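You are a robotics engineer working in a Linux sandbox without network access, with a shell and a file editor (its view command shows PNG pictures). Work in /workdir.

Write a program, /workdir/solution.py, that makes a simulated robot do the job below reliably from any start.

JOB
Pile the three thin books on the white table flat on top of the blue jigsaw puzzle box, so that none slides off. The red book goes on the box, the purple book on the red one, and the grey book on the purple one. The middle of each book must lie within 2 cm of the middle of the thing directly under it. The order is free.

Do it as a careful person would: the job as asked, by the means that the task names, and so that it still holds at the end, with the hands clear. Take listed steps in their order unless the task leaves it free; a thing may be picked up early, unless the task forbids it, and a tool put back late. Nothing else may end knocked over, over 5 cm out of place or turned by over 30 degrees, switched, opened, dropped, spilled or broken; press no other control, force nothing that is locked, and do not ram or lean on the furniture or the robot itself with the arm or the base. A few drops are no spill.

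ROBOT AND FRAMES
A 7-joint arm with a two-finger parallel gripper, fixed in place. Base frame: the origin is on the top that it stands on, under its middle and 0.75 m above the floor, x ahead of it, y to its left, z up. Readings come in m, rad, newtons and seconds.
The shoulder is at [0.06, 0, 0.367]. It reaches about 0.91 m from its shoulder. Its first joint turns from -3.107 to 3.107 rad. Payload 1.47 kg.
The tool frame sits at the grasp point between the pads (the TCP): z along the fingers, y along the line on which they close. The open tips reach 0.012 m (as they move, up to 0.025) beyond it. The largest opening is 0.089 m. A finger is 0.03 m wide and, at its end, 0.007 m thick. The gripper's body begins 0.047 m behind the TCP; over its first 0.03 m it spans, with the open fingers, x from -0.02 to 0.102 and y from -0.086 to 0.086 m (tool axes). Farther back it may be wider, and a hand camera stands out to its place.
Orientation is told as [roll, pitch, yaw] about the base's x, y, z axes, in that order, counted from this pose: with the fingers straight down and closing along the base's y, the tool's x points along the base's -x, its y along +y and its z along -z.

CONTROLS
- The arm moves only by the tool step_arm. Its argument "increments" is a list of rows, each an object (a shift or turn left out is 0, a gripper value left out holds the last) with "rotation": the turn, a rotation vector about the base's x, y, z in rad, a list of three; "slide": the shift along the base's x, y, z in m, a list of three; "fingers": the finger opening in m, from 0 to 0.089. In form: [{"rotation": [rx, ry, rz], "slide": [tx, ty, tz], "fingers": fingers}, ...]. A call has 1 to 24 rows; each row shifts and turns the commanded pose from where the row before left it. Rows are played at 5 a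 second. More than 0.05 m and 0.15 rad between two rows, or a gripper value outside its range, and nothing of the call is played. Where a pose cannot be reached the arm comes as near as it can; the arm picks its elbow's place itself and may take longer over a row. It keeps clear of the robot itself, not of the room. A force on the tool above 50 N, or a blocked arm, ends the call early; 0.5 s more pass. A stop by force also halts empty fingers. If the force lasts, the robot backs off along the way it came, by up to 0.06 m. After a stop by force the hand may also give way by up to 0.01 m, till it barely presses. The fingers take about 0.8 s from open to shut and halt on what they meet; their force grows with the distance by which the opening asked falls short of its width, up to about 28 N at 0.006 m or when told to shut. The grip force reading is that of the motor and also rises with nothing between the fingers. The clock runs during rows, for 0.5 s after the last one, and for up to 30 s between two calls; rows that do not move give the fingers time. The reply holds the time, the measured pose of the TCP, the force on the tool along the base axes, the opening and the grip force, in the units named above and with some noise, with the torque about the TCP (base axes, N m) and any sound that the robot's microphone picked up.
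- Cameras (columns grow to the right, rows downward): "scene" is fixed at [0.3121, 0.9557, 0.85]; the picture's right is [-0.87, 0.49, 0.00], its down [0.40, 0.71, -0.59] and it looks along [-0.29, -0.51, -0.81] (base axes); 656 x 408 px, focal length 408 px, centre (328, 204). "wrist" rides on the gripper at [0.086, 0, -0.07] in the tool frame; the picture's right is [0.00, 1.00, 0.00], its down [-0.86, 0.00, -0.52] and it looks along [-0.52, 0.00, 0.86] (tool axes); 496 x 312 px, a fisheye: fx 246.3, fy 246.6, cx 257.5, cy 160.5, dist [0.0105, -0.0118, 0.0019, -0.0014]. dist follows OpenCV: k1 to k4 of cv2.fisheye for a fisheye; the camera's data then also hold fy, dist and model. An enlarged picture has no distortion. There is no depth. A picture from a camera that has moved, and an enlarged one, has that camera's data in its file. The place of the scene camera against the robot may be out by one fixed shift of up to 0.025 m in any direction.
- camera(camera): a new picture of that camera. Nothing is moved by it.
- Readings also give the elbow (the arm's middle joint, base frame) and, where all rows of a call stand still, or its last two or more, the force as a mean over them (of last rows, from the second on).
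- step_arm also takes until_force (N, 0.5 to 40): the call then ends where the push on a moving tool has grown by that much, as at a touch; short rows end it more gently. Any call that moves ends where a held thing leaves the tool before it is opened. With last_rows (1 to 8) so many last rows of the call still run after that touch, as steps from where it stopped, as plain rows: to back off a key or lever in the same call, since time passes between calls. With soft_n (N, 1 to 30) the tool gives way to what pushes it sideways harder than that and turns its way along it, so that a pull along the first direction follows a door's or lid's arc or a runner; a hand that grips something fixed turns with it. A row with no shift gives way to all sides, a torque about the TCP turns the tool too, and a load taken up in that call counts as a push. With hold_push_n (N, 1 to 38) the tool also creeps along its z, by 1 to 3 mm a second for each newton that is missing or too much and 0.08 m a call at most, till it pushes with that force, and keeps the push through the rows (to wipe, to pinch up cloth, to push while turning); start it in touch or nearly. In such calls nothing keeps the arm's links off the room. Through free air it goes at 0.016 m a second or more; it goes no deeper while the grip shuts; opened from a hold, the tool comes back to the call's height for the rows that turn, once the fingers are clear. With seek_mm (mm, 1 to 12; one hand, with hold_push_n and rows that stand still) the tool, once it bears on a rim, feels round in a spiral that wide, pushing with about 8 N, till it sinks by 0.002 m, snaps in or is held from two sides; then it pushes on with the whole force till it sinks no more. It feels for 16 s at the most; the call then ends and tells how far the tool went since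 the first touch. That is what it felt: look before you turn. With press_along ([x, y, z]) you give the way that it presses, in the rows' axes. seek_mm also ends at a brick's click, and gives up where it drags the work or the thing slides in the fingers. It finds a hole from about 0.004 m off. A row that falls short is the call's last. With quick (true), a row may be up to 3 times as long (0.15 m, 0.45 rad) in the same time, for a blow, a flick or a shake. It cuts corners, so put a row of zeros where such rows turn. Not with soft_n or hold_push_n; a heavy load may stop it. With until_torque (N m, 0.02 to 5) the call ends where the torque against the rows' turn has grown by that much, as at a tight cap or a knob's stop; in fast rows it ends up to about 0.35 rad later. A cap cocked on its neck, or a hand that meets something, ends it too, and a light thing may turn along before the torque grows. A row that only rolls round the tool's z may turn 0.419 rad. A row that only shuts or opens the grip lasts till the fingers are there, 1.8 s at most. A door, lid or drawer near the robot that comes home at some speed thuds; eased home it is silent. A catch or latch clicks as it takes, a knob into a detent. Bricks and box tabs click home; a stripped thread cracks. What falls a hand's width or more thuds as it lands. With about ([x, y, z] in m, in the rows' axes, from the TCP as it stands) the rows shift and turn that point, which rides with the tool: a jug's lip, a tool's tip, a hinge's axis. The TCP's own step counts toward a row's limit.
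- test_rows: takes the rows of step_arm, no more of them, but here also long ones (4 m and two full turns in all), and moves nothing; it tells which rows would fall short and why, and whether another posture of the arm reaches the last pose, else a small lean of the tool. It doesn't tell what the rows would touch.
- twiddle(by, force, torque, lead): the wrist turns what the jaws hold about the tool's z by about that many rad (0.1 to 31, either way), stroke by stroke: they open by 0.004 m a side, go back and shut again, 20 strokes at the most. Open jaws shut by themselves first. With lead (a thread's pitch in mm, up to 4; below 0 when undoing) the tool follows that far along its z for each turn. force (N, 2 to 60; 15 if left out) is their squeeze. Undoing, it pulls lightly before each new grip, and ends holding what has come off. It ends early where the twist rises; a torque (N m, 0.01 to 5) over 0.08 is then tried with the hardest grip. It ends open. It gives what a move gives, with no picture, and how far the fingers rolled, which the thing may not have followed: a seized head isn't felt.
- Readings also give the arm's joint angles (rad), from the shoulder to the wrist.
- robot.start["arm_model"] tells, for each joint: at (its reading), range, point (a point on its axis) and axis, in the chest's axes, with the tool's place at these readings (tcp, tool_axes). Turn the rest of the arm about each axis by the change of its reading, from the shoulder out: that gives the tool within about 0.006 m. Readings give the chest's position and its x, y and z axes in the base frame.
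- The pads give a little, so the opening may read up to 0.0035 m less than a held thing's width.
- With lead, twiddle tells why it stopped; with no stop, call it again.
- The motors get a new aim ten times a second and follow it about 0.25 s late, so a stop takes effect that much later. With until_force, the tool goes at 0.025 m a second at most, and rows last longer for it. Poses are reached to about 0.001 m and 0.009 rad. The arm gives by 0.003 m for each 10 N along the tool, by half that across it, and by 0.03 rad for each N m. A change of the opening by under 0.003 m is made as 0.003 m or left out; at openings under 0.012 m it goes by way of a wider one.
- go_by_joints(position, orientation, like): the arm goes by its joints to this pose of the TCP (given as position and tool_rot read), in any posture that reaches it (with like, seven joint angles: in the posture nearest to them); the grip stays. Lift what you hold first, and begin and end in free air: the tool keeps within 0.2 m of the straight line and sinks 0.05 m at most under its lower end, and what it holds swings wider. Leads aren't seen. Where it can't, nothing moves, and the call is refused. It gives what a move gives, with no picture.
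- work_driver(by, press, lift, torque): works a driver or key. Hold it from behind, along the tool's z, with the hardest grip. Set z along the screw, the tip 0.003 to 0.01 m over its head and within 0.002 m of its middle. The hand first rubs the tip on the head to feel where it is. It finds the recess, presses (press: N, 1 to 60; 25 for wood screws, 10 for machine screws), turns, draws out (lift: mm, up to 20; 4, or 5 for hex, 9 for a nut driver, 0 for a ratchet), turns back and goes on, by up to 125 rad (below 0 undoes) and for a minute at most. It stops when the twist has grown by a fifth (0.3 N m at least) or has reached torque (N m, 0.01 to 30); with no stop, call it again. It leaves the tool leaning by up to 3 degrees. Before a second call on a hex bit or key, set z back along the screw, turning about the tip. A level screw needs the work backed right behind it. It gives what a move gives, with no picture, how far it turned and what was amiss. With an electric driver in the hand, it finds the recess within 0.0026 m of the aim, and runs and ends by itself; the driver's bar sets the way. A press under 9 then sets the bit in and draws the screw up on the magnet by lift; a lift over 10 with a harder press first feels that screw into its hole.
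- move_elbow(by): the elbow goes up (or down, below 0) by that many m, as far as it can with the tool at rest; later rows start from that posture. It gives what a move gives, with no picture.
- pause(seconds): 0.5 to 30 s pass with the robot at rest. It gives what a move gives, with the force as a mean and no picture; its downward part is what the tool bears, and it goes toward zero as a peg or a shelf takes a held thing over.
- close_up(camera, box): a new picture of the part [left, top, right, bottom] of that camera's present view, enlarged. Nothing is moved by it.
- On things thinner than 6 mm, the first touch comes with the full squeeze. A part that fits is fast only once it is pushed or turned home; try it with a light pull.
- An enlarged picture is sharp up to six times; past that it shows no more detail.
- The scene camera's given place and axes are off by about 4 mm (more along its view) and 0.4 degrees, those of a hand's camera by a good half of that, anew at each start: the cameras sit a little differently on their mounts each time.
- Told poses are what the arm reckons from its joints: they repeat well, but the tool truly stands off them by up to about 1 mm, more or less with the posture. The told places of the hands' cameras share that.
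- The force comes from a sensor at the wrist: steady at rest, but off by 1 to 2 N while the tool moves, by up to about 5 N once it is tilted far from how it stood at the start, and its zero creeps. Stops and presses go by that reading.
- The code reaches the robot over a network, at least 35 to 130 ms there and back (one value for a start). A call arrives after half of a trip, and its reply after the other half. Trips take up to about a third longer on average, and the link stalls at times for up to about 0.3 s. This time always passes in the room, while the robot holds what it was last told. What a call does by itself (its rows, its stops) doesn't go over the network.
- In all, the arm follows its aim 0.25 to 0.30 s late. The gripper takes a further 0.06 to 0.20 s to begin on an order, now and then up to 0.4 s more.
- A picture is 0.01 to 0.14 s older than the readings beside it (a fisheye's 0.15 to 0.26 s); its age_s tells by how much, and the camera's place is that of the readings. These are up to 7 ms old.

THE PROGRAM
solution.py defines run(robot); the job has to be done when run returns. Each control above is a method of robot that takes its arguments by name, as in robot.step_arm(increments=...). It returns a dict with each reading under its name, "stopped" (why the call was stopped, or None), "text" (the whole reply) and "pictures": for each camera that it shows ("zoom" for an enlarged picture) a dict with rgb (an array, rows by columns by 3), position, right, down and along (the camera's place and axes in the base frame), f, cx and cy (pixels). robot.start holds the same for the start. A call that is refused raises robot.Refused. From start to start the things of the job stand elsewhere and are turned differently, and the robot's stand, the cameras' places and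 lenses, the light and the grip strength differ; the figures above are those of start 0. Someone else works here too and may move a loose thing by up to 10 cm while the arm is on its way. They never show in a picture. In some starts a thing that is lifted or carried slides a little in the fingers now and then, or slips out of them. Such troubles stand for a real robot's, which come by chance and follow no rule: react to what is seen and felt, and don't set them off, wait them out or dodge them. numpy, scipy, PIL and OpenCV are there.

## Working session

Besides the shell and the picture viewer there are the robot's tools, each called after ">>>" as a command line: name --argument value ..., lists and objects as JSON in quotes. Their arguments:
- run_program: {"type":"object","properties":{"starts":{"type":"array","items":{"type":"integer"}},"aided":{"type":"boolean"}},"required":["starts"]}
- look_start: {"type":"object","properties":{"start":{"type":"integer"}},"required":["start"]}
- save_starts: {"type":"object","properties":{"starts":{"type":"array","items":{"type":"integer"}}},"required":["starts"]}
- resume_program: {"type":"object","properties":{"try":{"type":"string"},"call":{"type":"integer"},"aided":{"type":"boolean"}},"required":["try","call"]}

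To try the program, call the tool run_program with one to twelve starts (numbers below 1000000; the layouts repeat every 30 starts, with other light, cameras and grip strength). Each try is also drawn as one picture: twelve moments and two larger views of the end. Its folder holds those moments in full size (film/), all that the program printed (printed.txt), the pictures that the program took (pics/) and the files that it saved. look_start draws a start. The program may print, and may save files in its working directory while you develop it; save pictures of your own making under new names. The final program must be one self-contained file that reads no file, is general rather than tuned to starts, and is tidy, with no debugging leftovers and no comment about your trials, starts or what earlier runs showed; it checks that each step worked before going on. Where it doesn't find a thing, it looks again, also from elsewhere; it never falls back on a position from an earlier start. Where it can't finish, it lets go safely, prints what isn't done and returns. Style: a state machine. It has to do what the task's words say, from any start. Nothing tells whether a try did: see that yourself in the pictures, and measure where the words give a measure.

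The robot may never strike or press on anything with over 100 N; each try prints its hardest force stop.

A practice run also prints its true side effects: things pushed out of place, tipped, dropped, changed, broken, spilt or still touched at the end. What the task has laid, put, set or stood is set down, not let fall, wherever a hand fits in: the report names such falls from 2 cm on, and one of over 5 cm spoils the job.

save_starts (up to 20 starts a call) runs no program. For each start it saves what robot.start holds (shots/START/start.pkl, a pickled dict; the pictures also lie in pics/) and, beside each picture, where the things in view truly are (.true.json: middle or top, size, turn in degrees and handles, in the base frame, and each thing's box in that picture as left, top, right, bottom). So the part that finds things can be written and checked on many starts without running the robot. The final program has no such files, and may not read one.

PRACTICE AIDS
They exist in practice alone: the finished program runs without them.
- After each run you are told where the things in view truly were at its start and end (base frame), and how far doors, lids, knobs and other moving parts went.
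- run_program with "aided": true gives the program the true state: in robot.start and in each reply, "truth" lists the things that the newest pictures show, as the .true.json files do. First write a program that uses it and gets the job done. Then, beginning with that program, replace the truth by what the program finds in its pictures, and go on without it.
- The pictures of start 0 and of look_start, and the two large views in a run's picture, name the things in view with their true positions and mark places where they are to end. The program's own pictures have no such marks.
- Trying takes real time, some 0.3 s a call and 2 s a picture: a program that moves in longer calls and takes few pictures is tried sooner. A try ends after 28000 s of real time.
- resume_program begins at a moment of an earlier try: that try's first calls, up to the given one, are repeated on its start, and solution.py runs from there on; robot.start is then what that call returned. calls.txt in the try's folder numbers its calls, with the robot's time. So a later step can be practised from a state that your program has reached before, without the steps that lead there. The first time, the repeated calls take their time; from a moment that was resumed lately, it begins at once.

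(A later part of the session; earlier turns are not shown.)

```bash
cd /workdir && cat src/30_vision.py
```

```text
# ---------------------------------------------------------------- vision


class View:
    """A picture, with its camera (shifted along its own axes) and the parts of the robot that stand in the way."""

    def __init__(self, picture, reading, shift):
        self.axes = np.array([picture["right"], picture["down"], picture["along"]], float).T
        self.eye = picture["position"] + self.axes @ shift
        self.focal = np.array([picture["f"], picture.get("fy", picture["f"])])
        self.middle = np.array([picture["cx"], picture["cy"]]) - 0.5
        self.fisheye = picture.get("dist") if picture.get("model") == "fisheye" else None
        self.image = np.log(cv2.GaussianBlur(np.asarray(picture["rgb"], np.float32), (0, 0), 0.6) + 6)
        q = np.array(reading["joint angles"])
        hand = placed_balls(*forward(q)["tool"], hand_balls(reading["gripper_width"]))
        parts = (([SHOULDER], [0.14]), link_balls(q), hand)
        centres, radii = (np.concatenate(column) for column in zip(*parts))
        radii = np.maximum(radii + 0.002, 0.01)
        apart = np.linalg.norm(centres - self.eye, axis=1) > radii + 0.025
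        self.balls = centres[apart] - self.eye, radii[apart]

    def project(self, points):
        """Pixels of the points, and whether they lie in the picture."""
        d = (points - self.eye) @ self.axes
        off_axis = np.arctan2(np.hypot(d[..., 0], d[..., 1]), d[..., 2])
        if self.fisheye is None:
            plane = d[..., :2] / np.maximum(d[..., 2:], 1e-6)
        else:
            radius = off_axis * np.polyval([*self.fisheye[::-1], 1], off_axis ** 2)
            plane = d[..., :2] * (radius / (np.hypot(d[..., 0], d[..., 1]) + 1e-9))[..., None]
        pixels = self.middle + self.focal * plane
        inside = (pixels > 1).all(-1) & (pixels < np.array(self.image.shape[1::-1]) - 2).all(-1)
        return pixels, inside & (off_axis < 0.98)

    def colours(self, points):
        """Log colours at the points, which come in two or more dimensions."""
        pixels = np.clip(self.project(points)[0], -9, 9999).astype(np.float32)
        rows = pixels.reshape(-1, pixels.shape[-2], 2)
        colours = cv2.remap(self.image, rows, None, cv2.INTER_LINEAR, borderMode=cv2.BORDER_REPLICATE)
        return colours.reshape(points.shape)

    def sees(self, points, blocks, grow=0.002):
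        seen = self.project(points)[1]
        rays = (points[seen] - self.eye).astype(np.float32)
        length = np.linalg.norm(rays, axis=1, keepdims=True)
        centres, radii = self.balls
        along = (rays / length) @ centres.T.astype(np.float32)
        hidden = ((along > np.sqrt((centres ** 2).sum(1) - (radii + grow) ** 2)) & (along < length)).any(1)
        for block in blocks:
            hidden |= block.hides(self.eye, points[seen], np.array([grow, grow, -0.002]))
        seen[seen] = ~hidden
        return seen


def ramp(value, low, high):
    return np.clip((value - low) / (high - low), 0, 1)


def likeness(colours, colour):
    """How well log colours match (hue, hue tolerance, least saturation), from 0 to 1; None is grey."""
    red, blue = colours[..., 0] - colours[..., 1], colours[..., 2] - colours[..., 1]
    saturation = np.hypot(red, blue)
    if colour is None:
        return ramp(saturation, 0.27, 0.17) * ramp(colours[..., 1], np.log(40), np.log(60))
    hue, tolerance, least = colour
    off = np.abs(wrap(np.degrees(np.arctan2(blue, red)) - hue, 360))
    return ramp(off, tolerance * 1.2, tolerance * 0.8) * ramp(saturation, least * 0.7, least * 1.3)


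def edge_strength(view, points, normal, shifts):
    """Step in colour across short pieces of an edge (pieces by samples by 3), for each shift along its normal.

    Returns the step, from 0 to 1, and the log colours on the inner and on the outer side.
    """
    ends = view.project(points[:, [0, -1]])[0]
    run = ends[:, 1] - ends[:, 0]
    across = view.project(points[:, 0] + 0.001 * normal)[0] - ends[:, 0]
    per_mm = np.abs(run[:, 0] * across[:, 1] - run[:, 1] * across[:, 0]) / np.linalg.norm(run, axis=1)
    pixel = np.clip(0.001 / (per_mm + 1e-6), 0.0008, 0.006)

    def beside(pixels):
        offsets = shifts + pixels * pixel[:, None]
        return view.colours(points[:, None] + offsets[..., None, None] * normal).mean(2)

    step = np.linalg.norm(beside(1) - beside(-1), axis=-1)
    per_pixel = pixel.mean() / (shifts[1] - shifts[0])
    step -= grey_opening(step, (1, 1 + 2 * int(4 * per_pixel)))  # the soft rims of shadows don't count
    return step / (maximum_filter(step, (1, 1 + 2 * int(2.5 * per_pixel))) + 0.07), beside(-2.8), beside(2.8)


def outline_pieces(thing, view, blocks, shifts):
    """The visible pieces of a thing's level edges: (axis, sign, place along the edge, is top, strengths)."""
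    pieces = []
    for axis, sign in itertools.product((0, 1), (1, -1)):
        normal, along = sign * thing.axes[:, axis], thing.axes[:, 1 - axis]
        count = round(thing.half[1 - axis] / 0.011)
        places = np.linspace(-1, 1, count * 7).reshape(count, 7) * (thing.half[1 - axis] - 0.008)
        beyond = sign * thing.local(view.eye)[axis] - thing.half[axis]
        for level in (1, -1) if beyond > 0.04 else (1,):
            middle = thing.centre + normal * thing.half[axis] + level * thing.half[2] * thing.axes[:, 2]
            points = middle + places[..., None] * along
            seen = view.sees(points + 0.003 * UP, blocks).all(1)
            if seen.any():
                strengths, inner, outer = edge_strength(view, points[seen], normal, shifts)
                like = likeness(inner, thing.colour)
                strengths = strengths * (like if level == 1 else 0.6)
                if thing.colour and (level == -1 or beyond < -0.02):
                    strengths = strengths * (1 - 0.7 * likeness(outer, thing.colour))
                pieces += [(axis, sign, p, level == 1, s) for p, s in zip(places[seen].mean(1), strengths)]
    return pieces


def refine(thing, views, blocks, span=0.015):
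    """Shift and turn a thing in its plane until its edges match the views; returns it and a score from 0 to 1."""
    for reach in (span, min(span, 0.008), 0.004):
        shifts = np.arange(-reach - 0.012, reach + 0.0121, 0.0005)
        pieces = [piece for view in views for piece in outline_pieces(thing, view, blocks, shifts)]
        if len({piece[0] for piece in pieces}) < 2:
            return thing, 0.0
        axis, sign, place, is_top, strengths = (np.array(column) for column in zip(*pieces))
        moves = np.arange(-reach, reach + 1e-6, 0.0005)
        turns = np.linspace(-1, 1, 41) * min(7 * reach, 0.25)
        grows = np.array([-0.002, -0.001, 0, 0.001])  # a thing may look a little smaller or larger than it is
        swing = np.where(axis == 0, -place, place)
        offsets = sign[:, None, None] * (moves + swing[:, None, None] * turns[:, None])
        index = np.rint((offsets + grows[:, None, None, None] - shifts[0]) / 0.0005).astype(int)
        fit = gaussian_filter1d(strengths, 1.0, axis=1)[np.arange(len(pieces))[:, None, None],
                                                        np.clip(index, 0, len(shifts) - 1)]
        sums = [sum(np.sqrt(1 + fit[:, (axis == a) & (sign == s)].sum(1)) for s in (1, -1)) for a in (0, 1)]
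        totals = sums[0].max(-1) + sums[1].max(-1) - 2e4 * grows[:, None] ** 2
        grow, turn = np.unravel_index(totals.argmax(), totals.shape)
        best = np.array([total[grow, turn].argmax() for total in sums])
        thing = thing.posed(thing.centre + thing.axes[:, :2] @ moves[best], thing.axes @ rot(2, turns[turn]))
    matched = ramp(fit[grow, np.arange(len(pieces)), turn, best[axis]], 0.15, 0.45)
    least = min(matched[is_top & (axis == a)].sum() for a in (0, 1))
    edges = matched[is_top].sum() / (is_top.sum() + 2) * ramp(least, 0.5, 3)
    return thing, float(edges * face_match(thing, views, blocks))


def face_match(thing, views, blocks):
    """The share of a thing's visible top that is plain and of its colour."""
    steps = np.linspace(-0.85, 0.85, 13)
    points = thing.grid(steps, steps, [1])
    patches = points[:, None] + np.array([[-1, -1], [-1, 1], [1, -1], [1, 1]]) @ thing.axes[:, :2].T * 0.004
    shares = []
    for view in views:
        colours = view.colours(patches)[view.sees(points, blocks)]
        plain = ramp(np.ptp(colours.mean(2), axis=1), 0.3, 0.15)
        shares += list(plain * likeness(colours.mean(1), thing.colour))
    return sum(shares) / max(len(shares), 20)


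def stray_area(thing, view, blocks, harmless=()):
    """How much of a thing's top, as far as it should show, has another colour that no harmless view shows too."""
    cell = 0.005
    points = thing.grid(*(np.arange(0.008 - half, half - 0.007, cell) / half for half in thing.half[:2]), [1])

    def wrong(view):
        return likeness(view.colours(points[None])[0], thing.colour) < 0.2

    stray = view.sees(points, blocks, 0.012) & wrong(view)
    for other in harmless:
        stray &= ~(other.sees(points, blocks) & wrong(other))
    return stray.sum() * cell ** 2


def top_view(view, centre, radius, height, blocks, cell):
    """A level plane as seen from above: its points, log colours and which of them the view shows."""
    steps = np.arange(-round(radius / cell), round(radius / cell) + 1) * cell
    x, y = np.meshgrid(centre[0] + steps, centre[1] + steps)
    points = np.stack([x, y, np.full_like(x, height)], -1)
    return points, view.colours(points), view.sees(points, blocks)


def guesses(thing, view, blocks, centre, radius, allowed):
    """The likeliest poses of a thing at its present height, within a radius of a centre."""
    cell = 0.005
    points, colours, seen = top_view(view, centre, radius + 0.18, thing.top, blocks, cell)
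    size, half = len(points), np.rint(thing.half[:2] / cell).astype(int)
    layers = np.dstack([colours, likeness(colours, thing.colour) * seen]).astype(np.float32)
    seen = cv2.erode(seen.astype(np.float32), np.ones((3, 3)))
    scores, yaws = np.zeros((size, size), np.float32), np.zeros((size, size))
    for degrees in range(0, 180, 4):
        warp = cv2.getRotationMatrix2D(((size - 1) / 2,) * 2, degrees, 1)
        view_layers, valid = (cv2.warpAffine(layer, warp, (size, size)) for layer in (layers, seen))
        colours, like = view_layers[..., :3], view_layers[..., 3]
        strength, weight = 0, 2.0
        for axis in (0, 1):
            third = 2 * half[1 - axis] // 3
            piece = (1, third) if axis == 0 else (third, 1)
            step = cv2.blur(np.roll(colours, 1, 1 - axis) - np.roll(colours, -1, 1 - axis), piece)
            step = np.sqrt(np.einsum("ijk,ijk->ij", step, step))
            shown, inner = cv2.blur(valid, piece) > 0.9, cv2.blur(like, piece)
            for sign in (1, -1):
                cue = step / (step + 0.1) * shown * np.roll(inner, 2 * sign, 1 - axis)
                for place in (-third, 0, third):
                    shift = ((-sign * half[axis], place), (1 - axis, axis))
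                    strength = strength + np.roll(cue, *shift)
                    weight = weight + np.roll(shown, *shift)
        face = tuple(int(h) for h in 2 * half - 3)
        rough = np.abs(cv2.Laplacian(colours[..., 1], -1, ksize=3)) > 0.6
        filled = cv2.blur(like * ~rough, face) / np.maximum(cv2.blur(valid, face), 0.3)
        score = cv2.warpAffine((strength / weight * np.minimum(filled, 1) ** 2).astype(np.float32), warp,
                               (size, size), flags=cv2.INTER_LINEAR | cv2.WARP_INVERSE_MAP)
        yaws[score > scores] = np.radians(degrees)
        scores = np.maximum(scores, score)
    near = np.hypot(points[..., 0] - centre[0], points[..., 1] - centre[1]) < radius
    peaks = np.argwhere(near & allowed(points) & (scores > 0.08) & (scores == maximum_filter(scores, 7)))
    peaks = sorted(map(tuple, peaks), key=lambda peak: -scores[peak])[:5]
    return [thing.lying(points[peak], thing.yaw + wrap(yaws[peak] - thing.yaw, np.pi), thing.bottom) for peak in peaks]


def by_colour(thing, view, blocks):
    """Where a partly covered thing is by the patches of its colour, seen from above; it stays if they allow."""
    cell = 0.003
    points, colours, seen = top_view(view, thing.centre, 0.3, thing.top, blocks, cell)
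    size, face = len(points), tuple(int(n) for n in 2 * np.floor(thing.half[:2] / cell) - 1)
    evidence = np.float32(2 * likeness(colours, thing.colour) - 1) * cv2.erode(np.uint8(seen), np.ones((3, 3)))
    away = np.linalg.norm((points - thing.centre) * LEVEL, axis=-1)
    best = (-np.inf, thing)
    for turn in np.radians(range(-90, 90, 2)):
        warp = cv2.getRotationMatrix2D(((size - 1) / 2,) * 2, np.degrees(thing.yaw + turn), 1)
        area = cv2.boxFilter(cv2.warpAffine(evidence, warp, (size, size)), -1, face, normalize=False) * cell ** 2
        area = cv2.warpAffine(area, warp, (size, size), flags=cv2.INTER_LINEAR | cv2.WARP_INVERSE_MAP)
        change = away + 0.08 * abs(turn)
        gain = np.where(away < 0.13, area - 0.008 * change - 0.0003 * (change > 0.001), -np.inf)
        if gain.max() > best[0]:
            best = (gain.max(), thing.lying(points.reshape(-1, 3)[gain.argmax()], thing.yaw + turn, thing.bottom))
    return best[1]


def rough_edge(views, things):
    """The straight line with the table and the things inside it and the floor outside: (outward, offset) or None."""
    cell, spots, votes = 0.004, [], []
    for view in views:
        points, colours, seen = top_view(view, view.eye, 0.3, 0.0, things + STAND, cell)
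        floor, table = (cv2.erode(np.float32(likeness(colours, colour) * seen), np.ones((2, 2), np.uint8))
                        for colour in (FLOOR_COLOUR, None))
        _, patches, sizes, _ = cv2.connectedComponentsWithStats(np.uint8(floor > 0.3))
        floor *= sizes[patches, cv2.CC_STAT_AREA] * cell ** 2 > 0.005
        vote = table * (cv2.dilate(floor, np.ones((15, 15), np.uint8)) > 0.5) - 8 * floor
        spots.append(points[np.abs(vote) > 0.1])
        votes.append(vote[np.abs(vote) > 0.1])
    spots, votes = np.concatenate(spots), np.concatenate(votes)
    inner = np.array([thing.centre for thing in things] + [SHOULDER])
    lines = []
    for angle in np.radians(np.arange(0, 360, 0.5)):
        out = direction(angle)
        least = (inner @ out).max()
        sums, offsets = np.histogram(np.maximum(spots @ out, least), 100, (least, least + 0.2), weights=votes)
        inside = np.cumsum(sums)
        lines.append((inside.max(), out, offsets[inside.argmax() + 1]))
    _, out, offset = max(lines, key=lambda line: line[0])
    floor_area = (votes[spots @ out > offset] < 0).sum() * cell ** 2
    return (out, offset) if floor_area > 0.02 else None


def fine_edge(views, blocks, out, offset):
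    """The table's edge, fitted to the pieces of it that show from nearly above: (outward, offset) or None."""
    for reach, swing in ((0.035, 0.18), (0.01, 0.03), (0.004, 0.01)):
        along, cell = np.cross(UP, out), max(reach / 35, 0.0005)
        shifts = np.arange(-1, 1, cell / (reach + 0.4 * swing + 0.02)) * (reach + 0.4 * swing + 0.02)
        places, strengths = [], []
        for view in views:
            steps = view.eye @ along + np.linspace(-0.24, 0.24, 80 * 3).reshape(80, 3)
            points = out * offset + steps[..., None] * along
            shown = view.project(points)[1].all(1)
            if shown.any() and abs(view.eye @ out - offset) < 0.15:
                seen = view.sees(points[shown, 1:2] + shifts[:, None] * out, blocks, 0.008)
                step, inner, outer = edge_strength(view, points[shown], out, shifts)
                places += list(steps[shown].mean(1))
                strengths += list(seen * step * likeness(inner, None) * (0.2 + 0.8 * likeness(outer, FLOOR_COLOUR)))
        if not places:
            return None
        middle, places = np.mean(places), np.array(places) - np.mean(places)
        moves, turns = np.arange(-reach, reach, cell), np.linspace(-swing, swing, 61)
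        index = np.rint((moves - places[:, None, None] * turns[:, None] - shifts[0]) / cell).astype(int)
        fit = gaussian_filter1d(np.array(strengths), 3, axis=1)[np.arange(len(places))[:, None, None],
                                                                np.clip(index, 0, len(shifts) - 1)]
        turn, move = np.unravel_index(fit.sum(0).argmax(), fit.shape[1:])
        on_edge = out * (offset + moves[move]) + along * middle
        out = rot(2, turns[turn]) @ out
        offset = on_edge @ out
    matched = places[fit[:, turn, move] > 0.3]
    return (out, offset) if len(matched) > 8 and np.std(matched) > 0.07 else None


def camera_shift(view, pairs):
    """The shift of a camera, in its axes, that brings things as it saw them to where they are known to be."""
    normal, pull = 0.003 * np.eye(3), np.zeros(3)
    for seen, known in pairs:
        ray = seen.centre - view.eye
        across = np.eye(3) - np.outer(ray, ray) / (ray @ ray)
        normal, pull = normal + across, pull + across @ (known.centre - seen.centre)
    return np.linalg.solve(normal, pull) @ view.axes


def common_shift(views, places):
    """The shift of a camera, in its axes, after which several of its views show a thing at one place, or None."""
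    effects = np.array([view.axes[:2] for view in views])
    effects = np.concatenate(effects - effects.mean(0))
    spread = np.concatenate(np.mean(places, 0)[:2] - np.array(places)[:, :2])
    shift = np.linalg.solve(effects.T @ effects + np.diag([0.1, 0.1, 2.0]), effects.T @ spread)
    return shift if np.abs(effects @ shift - spread).max() < 0.005 and np.abs(shift).max() < 0.01 else None
```

```bash
cd /workdir && ls runs/018_start25 | head -30; grep -n "STATE" runs/018_start25/log.txt | head -40
```

```text
calls.txt
film
film.png
log.txt
pics
printed.txt
solution.py
view001.pkl
view002.pkl
view003.pkl
view004.pkl
view005.pkl
view006.pkl
view007.pkl
view008.pkl
view009.pkl
view010.pkl
view011.pkl
view012.pkl
view013.pkl
view014.pkl
view015.pkl
view016.pkl
view017.pkl
view018.pkl
view019.pkl
view020.pkl
view021.pkl
view022.pkl
view023.pkl
1:STATE survey 0
59:STATE locate 0
66:STATE plan 0
70:STATE slide 0
85:STATE plan 0
89:STATE grasp 0
102:STATE recover 0
106:STATE review 0
125:STATE locate 0
131:STATE plan 0
135:STATE slide 0
150:STATE plan 0
154:STATE grasp 0
165:STATE lift 0
169:STATE drop
172:STATE recover 0
174:STATE search 0
208:STATE recover 0
210:STATE review 0
405:STATE recover 0
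407:STATE review 0
416:STATE recover 0
418:STATE review 0
595:STATE recover 0
597:STATE review 0
727:STATE recover 0
729:STATE review 0
846:STATE locate 0
878:STATE recover 0
880:STATE review 0
1001:STATE locate 0
1040:STATE recover 0
1042:STATE review 0
1164:STATE locate 0
1202:STATE recover 0
1204:STATE review 0
1326:STATE locate 0
1361:STATE recover 0
1363:STATE review 0
1478:STATE locate 0
```

```bash
cd /workdir && sed -n 85,185p runs/018_start25/log.txt | grep -v refine | cut -c1-330
```

```text
STATE plan 0
      picture 19 scene [('red', [0.504, 0.175, 0.012], 90), ('jig', [0.263, 0.376, 0.03], 0), ('pur', [0.325, 0.028, 0.012], 90), ('gre', [0.682, 0.386, 0.011], 90)]
  END plan cpu 0.3 red[0.504 0.174 0.012] 52 err[ 0 -1 -1] pur[0.326 0.028 0.012] 45 err[ 1  0 -1] jig[0.263 0.375 0.03 ] 67 err[ 0 -1  0] gre[0.683 0.385 0.011] 45 err[ 1 -1  0]
STATE grasp 0
     58.8 step_arm {'n': 1} p[0.4688, 0.1306, 0.2071] r[0.004, 0.367, -2.246] F[-0.1, -0.1, -0.3] M[0.03, -0.05, 0.01] w0.0547 g0 q[0.18, -0.06, 0.1, 2.6, 0.62, 0.37, -1.16] 
     60.6 go_by_joints {'dq': 0.01} p[0.534, 0.1426, 0.138] r[-0.805, 0.139, -2.695] F[0.6, 1.0, 0.0] M[-0.1, 0.05, 0.11] w0.0547 g0 q[-0.12, 0.59, 0.13, 1.92, 0.8, 1.1, -1.06] 
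     62.1 go_by_joints {'dq': 0.05} p[0.5734, 0.0659, 0.1212] r[-1.574, 0.002, -2.897] F[0.6, 0.7, -0.5] M[0.06, 0.0, 0.13] w0.0547 g0 q[-0.47, 1.26, 0.22, 1.26, 0.93, 1.8, -0.95] 
     63.9 step_arm {'n': 5} p[0.574, 0.0659, 0.0117] r[-1.567, -0.003, -2.904] F[1.1, 0.4, -0.3] M[0.05, 0.0, 0.19] w0.0547 g0 q[-0.44, 1.64, 0.22, 0.87, 0.89, 1.82, -0.94] 
     67.2 step_arm {'until_force': 6, 'n': 14} p[0.5575, 0.1316, 0.0127] r[-1.575, 0.002, -2.904] F[1.0, 0.5, 0.0] M[0.01, -0.01, 0.17] w0.0547 g0 q[-0.36, 1.51, 0.22, 1.14, 0.96, 1.68, -1.04] 
     68.3 pause {} p[0.5576, 0.1313, 0.0126] r[-1.575, 0.002, -2.906] F[1.1, 0.5, -0.1] M[0.02, 0.0, 0.19] w0.0547 g0 q[-0.36, 1.51, 0.22, 1.14, 0.96, 1.68, -1.04] 
      picture 20 scene [('red', [0.463, 0.255, 0.012], 90), ('jig', [0.263, 0.376, 0.03], 0), ('pur', [0.325, 0.028, 0.012], 90), ('gre', [0.682, 0.386, 0.011], 90)]
  END grasp cpu 0.3 red[0.465 0.255 0.012] 53 err[ 2  0 -1] pur[0.326 0.028 0.012] 45 err[ 1  0 -1] jig[0.263 0.375 0.03 ] 67 err[ 0 -1  0] gre[0.683 0.385 0.011] 45 err[ 1 -1  0]
grasp: something has been moved
STATE recover 0
     70.1 step_arm {'n': 5} p[0.5738, 0.0661, 0.0113] r[-1.573, 0.002, -2.897] F[0.8, 0.4, 0.1] M[0.01, 0.0, 0.14] w0.0547 g0 q[-0.43, 1.65, 0.2, 0.83, 0.9, 1.84, -0.94] 
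     72.3 step_arm {'n': 8} p[0.5734, 0.066, 0.1214] r[-1.565, -0.004, -2.897] F[0.8, 0.8, 0.0] M[0.02, 0.01, 0.16] w0.0547 g0 q[-0.45, 1.25, 0.19, 1.26, 0.95, 1.81, -0.95] 
  END recover cpu 0.0 red[0.465 0.255 0.012] 53 err[ 2  0 -1] pur[0.326 0.028 0.012] 45 err[ 1  0 -1] jig[0.263 0.375 0.03 ] 67 err[ 0 -1  0] gre[0.683 0.385 0.011] 45 err[ 1 -1  0]
STATE review 0
      picture 21 scene [('red', [0.463, 0.255, 0.012], 90), ('jig', [0.263, 0.376, 0.03], 0), ('pur', [0.325, 0.028, 0.012], 90), ('gre', [0.682, 0.386, 0.011], 90)]
     74.3 go_by_joints {'dq': 0.01} p[0.4734, 0.0188, 0.1834] r[-0.79, 0.428, -2.396] F[0.7, 1.0, -0.2] M[-0.06, 0.07, 0.11] w0.0547 g0 q[-0.34, 0.44, 0.04, 2.02, 0.66, 1.36, -1.6] 
     76.0 go_by_joints {'dq': 0.02} p[0.3322, -0.027, 0.2066] r[0.002, 0.37, -1.468] F[0.1, 0.7, -0.2] M[-0.08, 0.01, 0.01] w0.0547 g0 q[-0.19, -0.36, -0.14, 2.78, 0.37, 0.91, -2.25] 
     77.0 pause {} p[0.3323, -0.0271, 0.2066] r[-0.002, 0.37, -1.47] F[0.0, 0.6, -0.2] M[-0.09, -0.01, 0.01] w0.0547 g0 q[-0.19, -0.36, -0.14, 2.78, 0.37, 0.91, -2.25] 
      picture 22 wrist [('red', [0.463, 0.255, 0.012], 90), ('jig', [0.263, 0.376, 0.03], 0), ('pur', [0.325, 0.028, 0.012], 90), ('gre', [0.682, 0.386, 0.011], 90)]
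     78.9 go_by_joints {'dq': 0.03} p[0.5657, 0.0867, 0.2364] r[-0.024, 0.21, -1.435] F[-0.2, 0.6, -0.2] M[-0.08, -0.04, 0.0] w0.0547 g0 q[0.01, 0.27, 0.08, 1.98, 0.23, 0.94, -1.76] 
     80.6 go_by_joints {'dq': 0.01} p[0.6853, 0.3299, 0.2061] r[-0.004, 0.363, -1.541] F[0.0, 0.5, -0.2] M[-0.05, -0.01, 0.01] w0.0547 g0 q[0.17, 0.9, 0.36, 1.17, 0.08, 0.98, -1.25] 
     81.6 pause {} p[0.6853, 0.3299, 0.2057] r[-0.002, 0.365, -1.54] F[0.1, 0.5, -0.1] M[-0.07, 0.01, 0.01] w0.0547 g0 q[0.17, 0.9, 0.36, 1.17, 0.08, 0.98, -1.26] 
      picture 23 wrist [('red', [0.463, 0.255, 0.012], 90), ('jig', [0.263, 0.376, 0.03], 0), ('pur', [0.325, 0.028, 0.012], 90), ('gre', [0.682, 0.386, 0.011], 90)]
     83.5 go_by_joints {'dq': 0.02} p[0.4819, 0.3878, 0.2447] r[0.004, 0.29, -1.197] F[0.0, 0.5, -0.1] M[-0.06, -0.01, 0.01] w0.0547 g0 q[0.51, 0.37, 0.16, 1.84, 0.29, 0.86, -1.47] 
     85.2 go_by_joints {'dq': 0.02} p[0.2917, 0.3279, 0.2438] r[0.005, 0.368, -1.018] F[-0.1, 0.6, 0.0] M[-0.08, -0.01, 0.01] w0.0547 g0 q[0.87, -0.16, -0.06, 2.52, 0.52, 0.75, -1.69] 
     86.2 pause {} p[0.2921, 0.3281, 0.2438] r[0.003, 0.368, -1.018] F[-0.1, 0.6, 0.0] M[-0.08, -0.01, 0.0] w0.0547 g0 q[0.87, -0.16, -0.06, 2.51, 0.52, 0.75, -1.69] 
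      picture 24 wrist [('red', [0.463, 0.255, 0.012], 90), ('jig', [0.263, 0.376, 0.03], 0), ('pur', [0.325, 0.028, 0.012], 90), ('gre', [0.682, 0.386, 0.011], 90)]
  END review cpu 0.6 red[0.465 0.255 0.012] 53 err[ 2  0 -1] pur[0.326 0.029 0.012] 45 err[ 1  1 -1] jig[0.263 0.375 0.03 ] 67 err[ 0 -1  0] gre[0.684 0.385 0.011] 45 err[ 2 -1  0]
STATE locate 0
     88.0 go_by_joints {'dq': 0.01} p[0.4671, 0.2, 0.2069] r[0.002, 0.368, -1.534] F[-0.1, 0.7, -0.2] M[-0.08, -0.01, 0.0] w0.0547 g0 q[0.15, 0.08, 0.19, 2.37, 0.57, 0.66, -1.71] 
     89.1 pause {} p[0.4672, 0.2, 0.2069] r[0.003, 0.368, -1.533] F[0.2, 0.5, -0.2] M[-0.06, 0.02, 0.02] w0.0547 g0 q[0.16, 0.08, 0.19, 2.37, 0.56, 0.66, -1.71] 
      picture 25 wrist [('red', [0.463, 0.255, 0.012], 90), ('jig', [0.263, 0.376, 0.03], 0), ('pur', [0.325, 0.028, 0.012], 90), ('gre', [0.682, 0.386, 0.011], 90)]
  END locate cpu 0.2 red[0.463 0.254 0.012] 52 err[ 0 -1 -1] pur[0.326 0.029 0.012] 45 err[ 1  1 -1] jig[0.263 0.375 0.03 ] 67 err[ 0 -1  0] gre[0.684 0.385 0.011] 45 err[ 2 -1  0]
STATE plan 0
      picture 26 scene [('red', [0.463, 0.255, 0.012], 90), ('jig', [0.263, 0.376, 0.03], 0), ('pur', [0.325, 0.028, 0.012], 90), ('gre', [0.682, 0.386, 0.011], 90)]
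  END plan cpu 0.3 red[0.463 0.254 0.012] 52 err[ 0 -1 -1] pur[0.326 0.029 0.012] 45 err[ 1  1 -1] jig[0.263 0.375 0.03 ] 67 err[ 0 -1  0] gre[0.684 0.385 0.011] 45 err[ 2 -1  0]
STATE slide 0
     92.4 go_by_joints {'dq': 0.01} p[0.4653, 0.2651, 0.0997] r[0.0, 0.171, -2.672] F[-0.3, 0.2, 0.0] M[-0.04, -0.05, -0.01] w0.0547 g0 q[0.61, 0.4, -0.02, 2.34, -0.04, 0.23, 0.15] 
     93.8 step_arm {'n': 1} p[0.4653, 0.2651, 0.0997] r[0.0, 0.171, -2.67] F[-0.3, 0.2, 0.0] M[-0.03, -0.06, -0.02] w0.0000 g21 q[0.61, 0.4, -0.02, 2.34, -0.04, 0.23, 0.15] 
     97.4 step_arm {'until_force': 4, 'n': 15} p[0.4654, 0.2649, 0.049] r[0.0, 0.171, -2.672] F[-0.3, 0.1, 0.2] M[0.0, -0.05, -0.01] w0.0000 g22 q[0.61, 0.56, -0.03, 2.31, -0.04, 0.11, 0.16] STOP stopped in row 15: the force on the tool changed by as much as was asked; the commanded pose now lies on the row's line, as far along 
      picture 27 scene [('red', [0.464, 0.255, 0.011], 90), ('jig', [0.263, 0.376, 0.03], 0), ('pur', [0.325, 0.028, 0.012], 90), ('gre', [0.682, 0.386, 0.011], 90)]
      picture 28 wrist [('red', [0.464, 0.255, 0.011], 90), ('jig', [0.263, 0.376, 0.03], 0), ('pur', [0.325, 0.028, 0.012], 90), ('gre', [0.682, 0.386, 0.011], 90)]
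    100.8 step_arm {'hold_push_n': 13.0, 'n': 13} p[0.5119, 0.1966, 0.0491] r[-0.007, 0.185, -2.667] F[-4.5, 4.6, 14.4] M[0.0, 0.21, -0.05] w0.0000 g23 q[0.34, 0.57, 0.06, 2.28, -0.07, 0.1, -0.02] 
    101.5 step_arm {'hold_push_n': 13.0, 'n': 1} p[0.5155, 0.1869, 0.0493] r[0.0, 0.192, -2.672] F[1.4, -0.3, 10.7] M[-0.05, -0.01, 0.01] w0.0000 g22 q[0.32, 0.57, 0.05, 2.29, -0.08, 0.09, -0.04] 
    102.9 step_arm {'n': 4} p[0.5108, 0.1851, 0.0923] r[0.002, 0.178, -2.671] F[-0.1, -0.1, -0.1] M[0.01, -0.02, 0.0] w0.0000 g22 q[0.3, 0.43, 0.07, 2.33, -0.06, 0.2, -0.04] 
    105.7 go_by_joints {'dq': 0.04} p[0.5049, 0.1221, 0.2071] r[-0.002, 0.366, -1.726] F[-0.1, 0.3, -0.4] M[-0.03, -0.03, 0.01] w0.0000 g21 q[0.04, 0.1, 0.12, 2.34, 0.56, 0.67, -1.7] 
    106.7 pause {} p[0.5049, 0.1221, 0.2071] r[-0.002, 0.366, -1.725] F[0.1, 0.4, 0.0] M[-0.04, 0.0, 0.01] w0.0000 g21 q[0.04, 0.1, 0.12, 2.34, 0.56, 0.67, -1.7] 
      picture 29 wrist [('red', [0.515, 0.179, 0.012], 90), ('jig', [0.263, 0.376, 0.03], 0), ('pur', [0.325, 0.028, 0.012], 90), ('gre', [0.682, 0.386, 0.011], 90)]
  END slide cpu 0.4 red[0.515 0.179 0.012] 63 err[ 0  0 -1] pur[0.326 0.029 0.012] 45 err[ 1  1 -1] jig[0.263 0.375 0.03 ] 67 err[ 0 -1  0] gre[0.684 0.385 0.011] 45 err[ 2 -1  0]
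STATE plan 0
      picture 30 scene [('red', [0.515, 0.179, 0.012], 90), ('jig', [0.263, 0.376, 0.03], 0), ('pur', [0.325, 0.028, 0.012], 90), ('gre', [0.682, 0.386, 0.011], 90)]
  END plan cpu 0.4 red[0.515 0.179 0.012] 63 err[ 0  0 -1] pur[0.326 0.029 0.012] 45 err[ 1  1 -1] jig[0.263 0.375 0.03 ] 67 err[ 0 -1  0] gre[0.684 0.385 0.011] 45 err[ 2 -1  0]
STATE grasp 0
    108.7 step_arm {'n': 1} p[0.505, 0.1221, 0.2071] r[-0.002, 0.366, -1.725] F[0.1, 0.3, 0.0] M[-0.03, 0.0, 0.0] w0.0553 g0 q[0.04, 0.1, 0.12, 2.34, 0.56, 0.67, -1.7] 
    110.2 go_by_joints {'dq': 0.03} p[0.4847, 0.0861, 0.1353] r[-0.894, 0.335, -2.585] F[0.4, 0.9, 0.0] M[-0.07, 0.04, 0.1] w0.0553 g0 q[-0.2, 0.56, 0.03, 2.04, 0.84, 1.24, -1.48] 
    111.6 go_by_joints {'dq': 0.01} p[0.4975, 0.0224, 0.1216] r[-1.569, -0.005, -3.115] F[0.8, 0.3, 0.0] M[0.02, 0.0, 0.12] w0.0553 g0 q[-0.39, 1.0, -0.12, 1.75, 1.15, 1.83, -1.26] 
    113.2 step_arm {'n': 5} p[0.4987, 0.0229, 0.0113] r[-1.573, 0.007, -3.117] F[0.8, 0.2, 0.2] M[-0.02, -0.01, 0.15] w0.0553 g0 q[-0.43, 1.34, -0.08, 1.48, 1.14, 1.78, -1.31] 
    115.9 step_arm {'until_force': 6, 'n': 11} p[0.4961, 0.0762, 0.0117] r[-1.574, -0.003, -3.118] F[0.9, 0.2, 0.0] M[0.01, -0.01, 0.15] w0.0553 g0 q[-0.34, 1.3, -0.04, 1.59, 1.21, 1.71, -1.34] 
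    117.0 pause {} p[0.4962, 0.0756, 0.0114] r[-1.573, -0.003, -3.117] F[0.8, 0.1, -0.1] M[0.02, -0.02, 0.14] w0.0553 g0 q[-0.35, 1.3, -0.04, 1.59, 1.21, 1.71, -1.34] 
      picture 31 scene [('red', [0.515, 0.179, 0.012], 90), ('jig', [0.263, 0.376, 0.03], 0), ('pur', [0.325, 0.028, 0.012], 90), ('gre', [0.682, 0.386, 0.011], 90)]
    118.5 step_arm {'n': 1} p[0.4962, 0.0757, 0.0112] r[-1.573, -0.002, -3.119] F[1.0, 0.4, -0.2] M[-0.16, 0.02, 0.11] w0.0229 g28 q[-0.35, 1.3, -0.04, 1.59, 1.21, 1.71, -1.34] 
  END grasp cpu 0.1 red[0.515 0.179 0.011] 63 err[ 0  0 -1] pur[0.326 0.029 0.012] 45 err[ 1  1 -1] jig[0.263 0.375 0.03 ] 67 err[ 0 -1  0] gre[0.684 0.385 0.011] 45 err[ 2 -1  0]
STATE lift 0
    119.8 step_arm {'n': 3} p[0.4962, 0.0752, 0.0264] r[-1.567, -0.002, -3.117] F[1.1, 0.3, -4.6] M[-0.43, 0.06, 0.16] w0.0229 g28 q[-0.34, 1.24, -0.04, 1.64, 1.21, 1.7, -1.34] 
    120.8 pause {} p[0.4961, 0.075, 0.0262] r[-1.567, 0.0, -3.119] F[0.7, -0.1, -4.9] M[-0.45, 0.07, 0.11] w0.0229 g28 q[-0.34, 1.24, -0.04, 1.64, 1.21, 1.7, -1.34] 
  END lift cpu 0.0 red[0.515 0.178 0.026] 63 err[ 0 -1 14] pur[0.326 0.029 0.012] 45 err[ 1  1 -1] jig[0.263 0.375 0.03 ] 67 err[ 0 -1  0] gre[0.684 0.385 0.011] 45 err[ 2 -1  0]
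STATE drop
    123.9 step_arm {'n': 10} p[0.4356, 0.1043, 0.1145] r[-1.552, -0.007, -3.103] F[0.8, 0.1, -4.8] M[-0.46, 0.1, 0.13] w0.0295 g28 q[-0.3, 0.87, -0.06, 2.08, 1.2, 1.66, -1.4] 
carry: the red book is not between the fingers
STATE recover 0
  END recover cpu 0.0 red[0.515 0.178 0.026] 63 err[ 0 -1 14] pur[0.326 0.029 0.012] 45 err[ 1  1 -1] jig[0.263 0.375 0.03 ] 67 err[ 0 -1  0] gre[0.684 0.385 0.011] 45 err[ 2 -1  0]
STATE search 0
    125.5 step_arm {'n': 5} p[0.4356, 0.1048, 0.1837] r[-1.555, -0.014, -3.103] F[0.5, 0.3, -4.7] M[-0.49, 0.08, 0.1] w0.0295 g28 q[-0.28, 0.66, -0.09, 2.2, 1.2, 1.71, -1.31] 
    127.1 go_by_joints {'dq': 0.0} p[0.5123, 0.0817, 0.3336] r[-1.553, -0.017, -3.103] F[1.1, 0.3, -4.6] M[-0.5, 0.09, 0.17] w0.0275 g28 q[-0.46, 0.43, 0.09, 2.02, 1.21, 1.79, -0.9] 
    129.5 go_by_joints {'dq': 0.03} p[0.3942, 0.1646, 0.2379] r[0.049, -0.73, 2.564] F[4.4, 1.8, 4.1] M[0.38, -0.02, -0.22] w0.0245 g28 q[0.11, 0.24, 0.08, 2.08, 0.43, 1.44, 0.56] 
    132.0 go_by_joints {'dq': 0.12} p[0.4271, 0.2566, 0.2768] r[-0.009, 0.354, 2.052] F[-0.1, -0.7, -4.3] M[0.11, -0.03, 0.01] w0.0229 g28 q[0.55, 0.05, 0.22, 2.14, -0.4, 1.08, 2.07] 
    133.1 go_by_joints {'dq': 0.03} p[0.4301, 0.258, 0.2188] r[0.002, 0.361, 2.056] F[-1.6, -5.6, 18.9] M[-0.13, 0.38, 0.08] w0.0232 g28 q[0.86, 0.16, -0.11, 2.19, -0.41, 0.94, 2.11] 
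    134.1 pause {} p[0.4302, 0.2579, 0.2188] r[0.002, 0.359, 2.058] F[-1.4, -5.5, 18.7] M[-0.13, 0.35, 0.1] w0.0232 g27 q[0.86, 0.16, -0.11, 2.19, -0.41, 0.94, 2.11] 
      picture 32 wrist [('red', [0.433, 0.251, 0.115], 14), ('jig', [0.251, 0.377, 0.03], 0), ('pur', [0.325, 0.028, 0.012], 90), ('gre', [0.682, 0.386, 0.011], 90)]
      picture 33 scene [('red', [0.433, 0.251, 0.115], 14), ('jig', [0.251, 0.377, 0.03], 0), ('pur', [0.325, 0.028, 0.012], 90), ('gre', [0.682, 0.386, 0.011], 90)]
```

```bash
cd /workdir && sed -n 1,70p runs/018_start25/calls.txt | cut -c1-200; ls runs
```

```text
1 0.0 s camera
2 3.6 s go_by_joints
3 5.9 s go_by_joints
4 6.9 s pause
5 7.0 s camera
6 7.9 s go_by_joints
7 9.0 s pause
8 9.0 s camera
9 12.2 s go_by_joints
10 13.3 s pause
11 13.4 s camera
12 18.9 s go_by_joints
13 19.9 s pause
14 20.0 s camera
15 20.1 s camera
16 23.0 s go_by_joints
17 24.1 s pause
18 24.1 s camera
19 24.3 s camera
20 28.3 s go_by_joints
21 29.3 s pause
22 29.4 s camera
23 29.9 s camera
24 34.6 s go_by_joints
25 35.6 s pause
26 35.7 s camera
27 36.7 s camera
28 37.0 s camera
29 39.6 s go_by_joints
30 41.0 s go_by_joints
31 42.1 s pause
32 42.1 s camera
33 42.3 s camera
34 44.1 s go_by_joints
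35 45.7 s step_arm
36 49.4 s step_arm
37 49.4 s camera
38 49.5 s camera
39 51.5 s step_arm
40 52.3 s step_arm
41 53.8 s step_arm
42 56.0 s go_by_joints
43 57.1 s pause
44 57.1 s camera
45 57.2 s camera
46 58.8 s step_arm
47 60.6 s go_by_joints
48 62.1 s go_by_joints
49 63.9 s step_arm
50 67.2 s step_arm
51 68.3 s pause
52 68.3 s camera
53 70.1 s step_arm
54 72.3 s step_arm
55 72.3 s camera
56 74.3 s go_by_joints
57 76.0 s go_by_joints
58 77.0 s pause
59 77.1 s camera
60 78.9 s go_by_joints
61 80.6 s go_by_joints
62 81.6 s pause
63 81.7 s camera
64 83.5 s go_by_joints
65 85.2 s go_by_joints
66 86.2 s pause
67 86.2 s camera
68 88.0 s go_by_joints
69 89.1 s pause
70 89.1 s camera
003_start1
004_start30
004_start31
005_start23
006_start0
007_start0
008_start0
009_start0
009_start11
009_start7
010_start0
010_start11
010_start7
011_start2
011_start3
011_start4
011_start5
011_start6
011_start8
012_start3
013_start10
013_start12
013_start13
013_start2
013_start3
013_start4
013_start8
013_start9
014_start12
014_start14
014_start15
014_start16
014_start17
014_start18
014_start19
014_start20
014_start21
014_start22
014_start24
014_start4
015_start25
015_start26
015_start27
016_start25
016_start26
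016_start27
017_start25
017_start26
017_start27
017_start28
018_start25
018_start26
018_start28
018_start29
```

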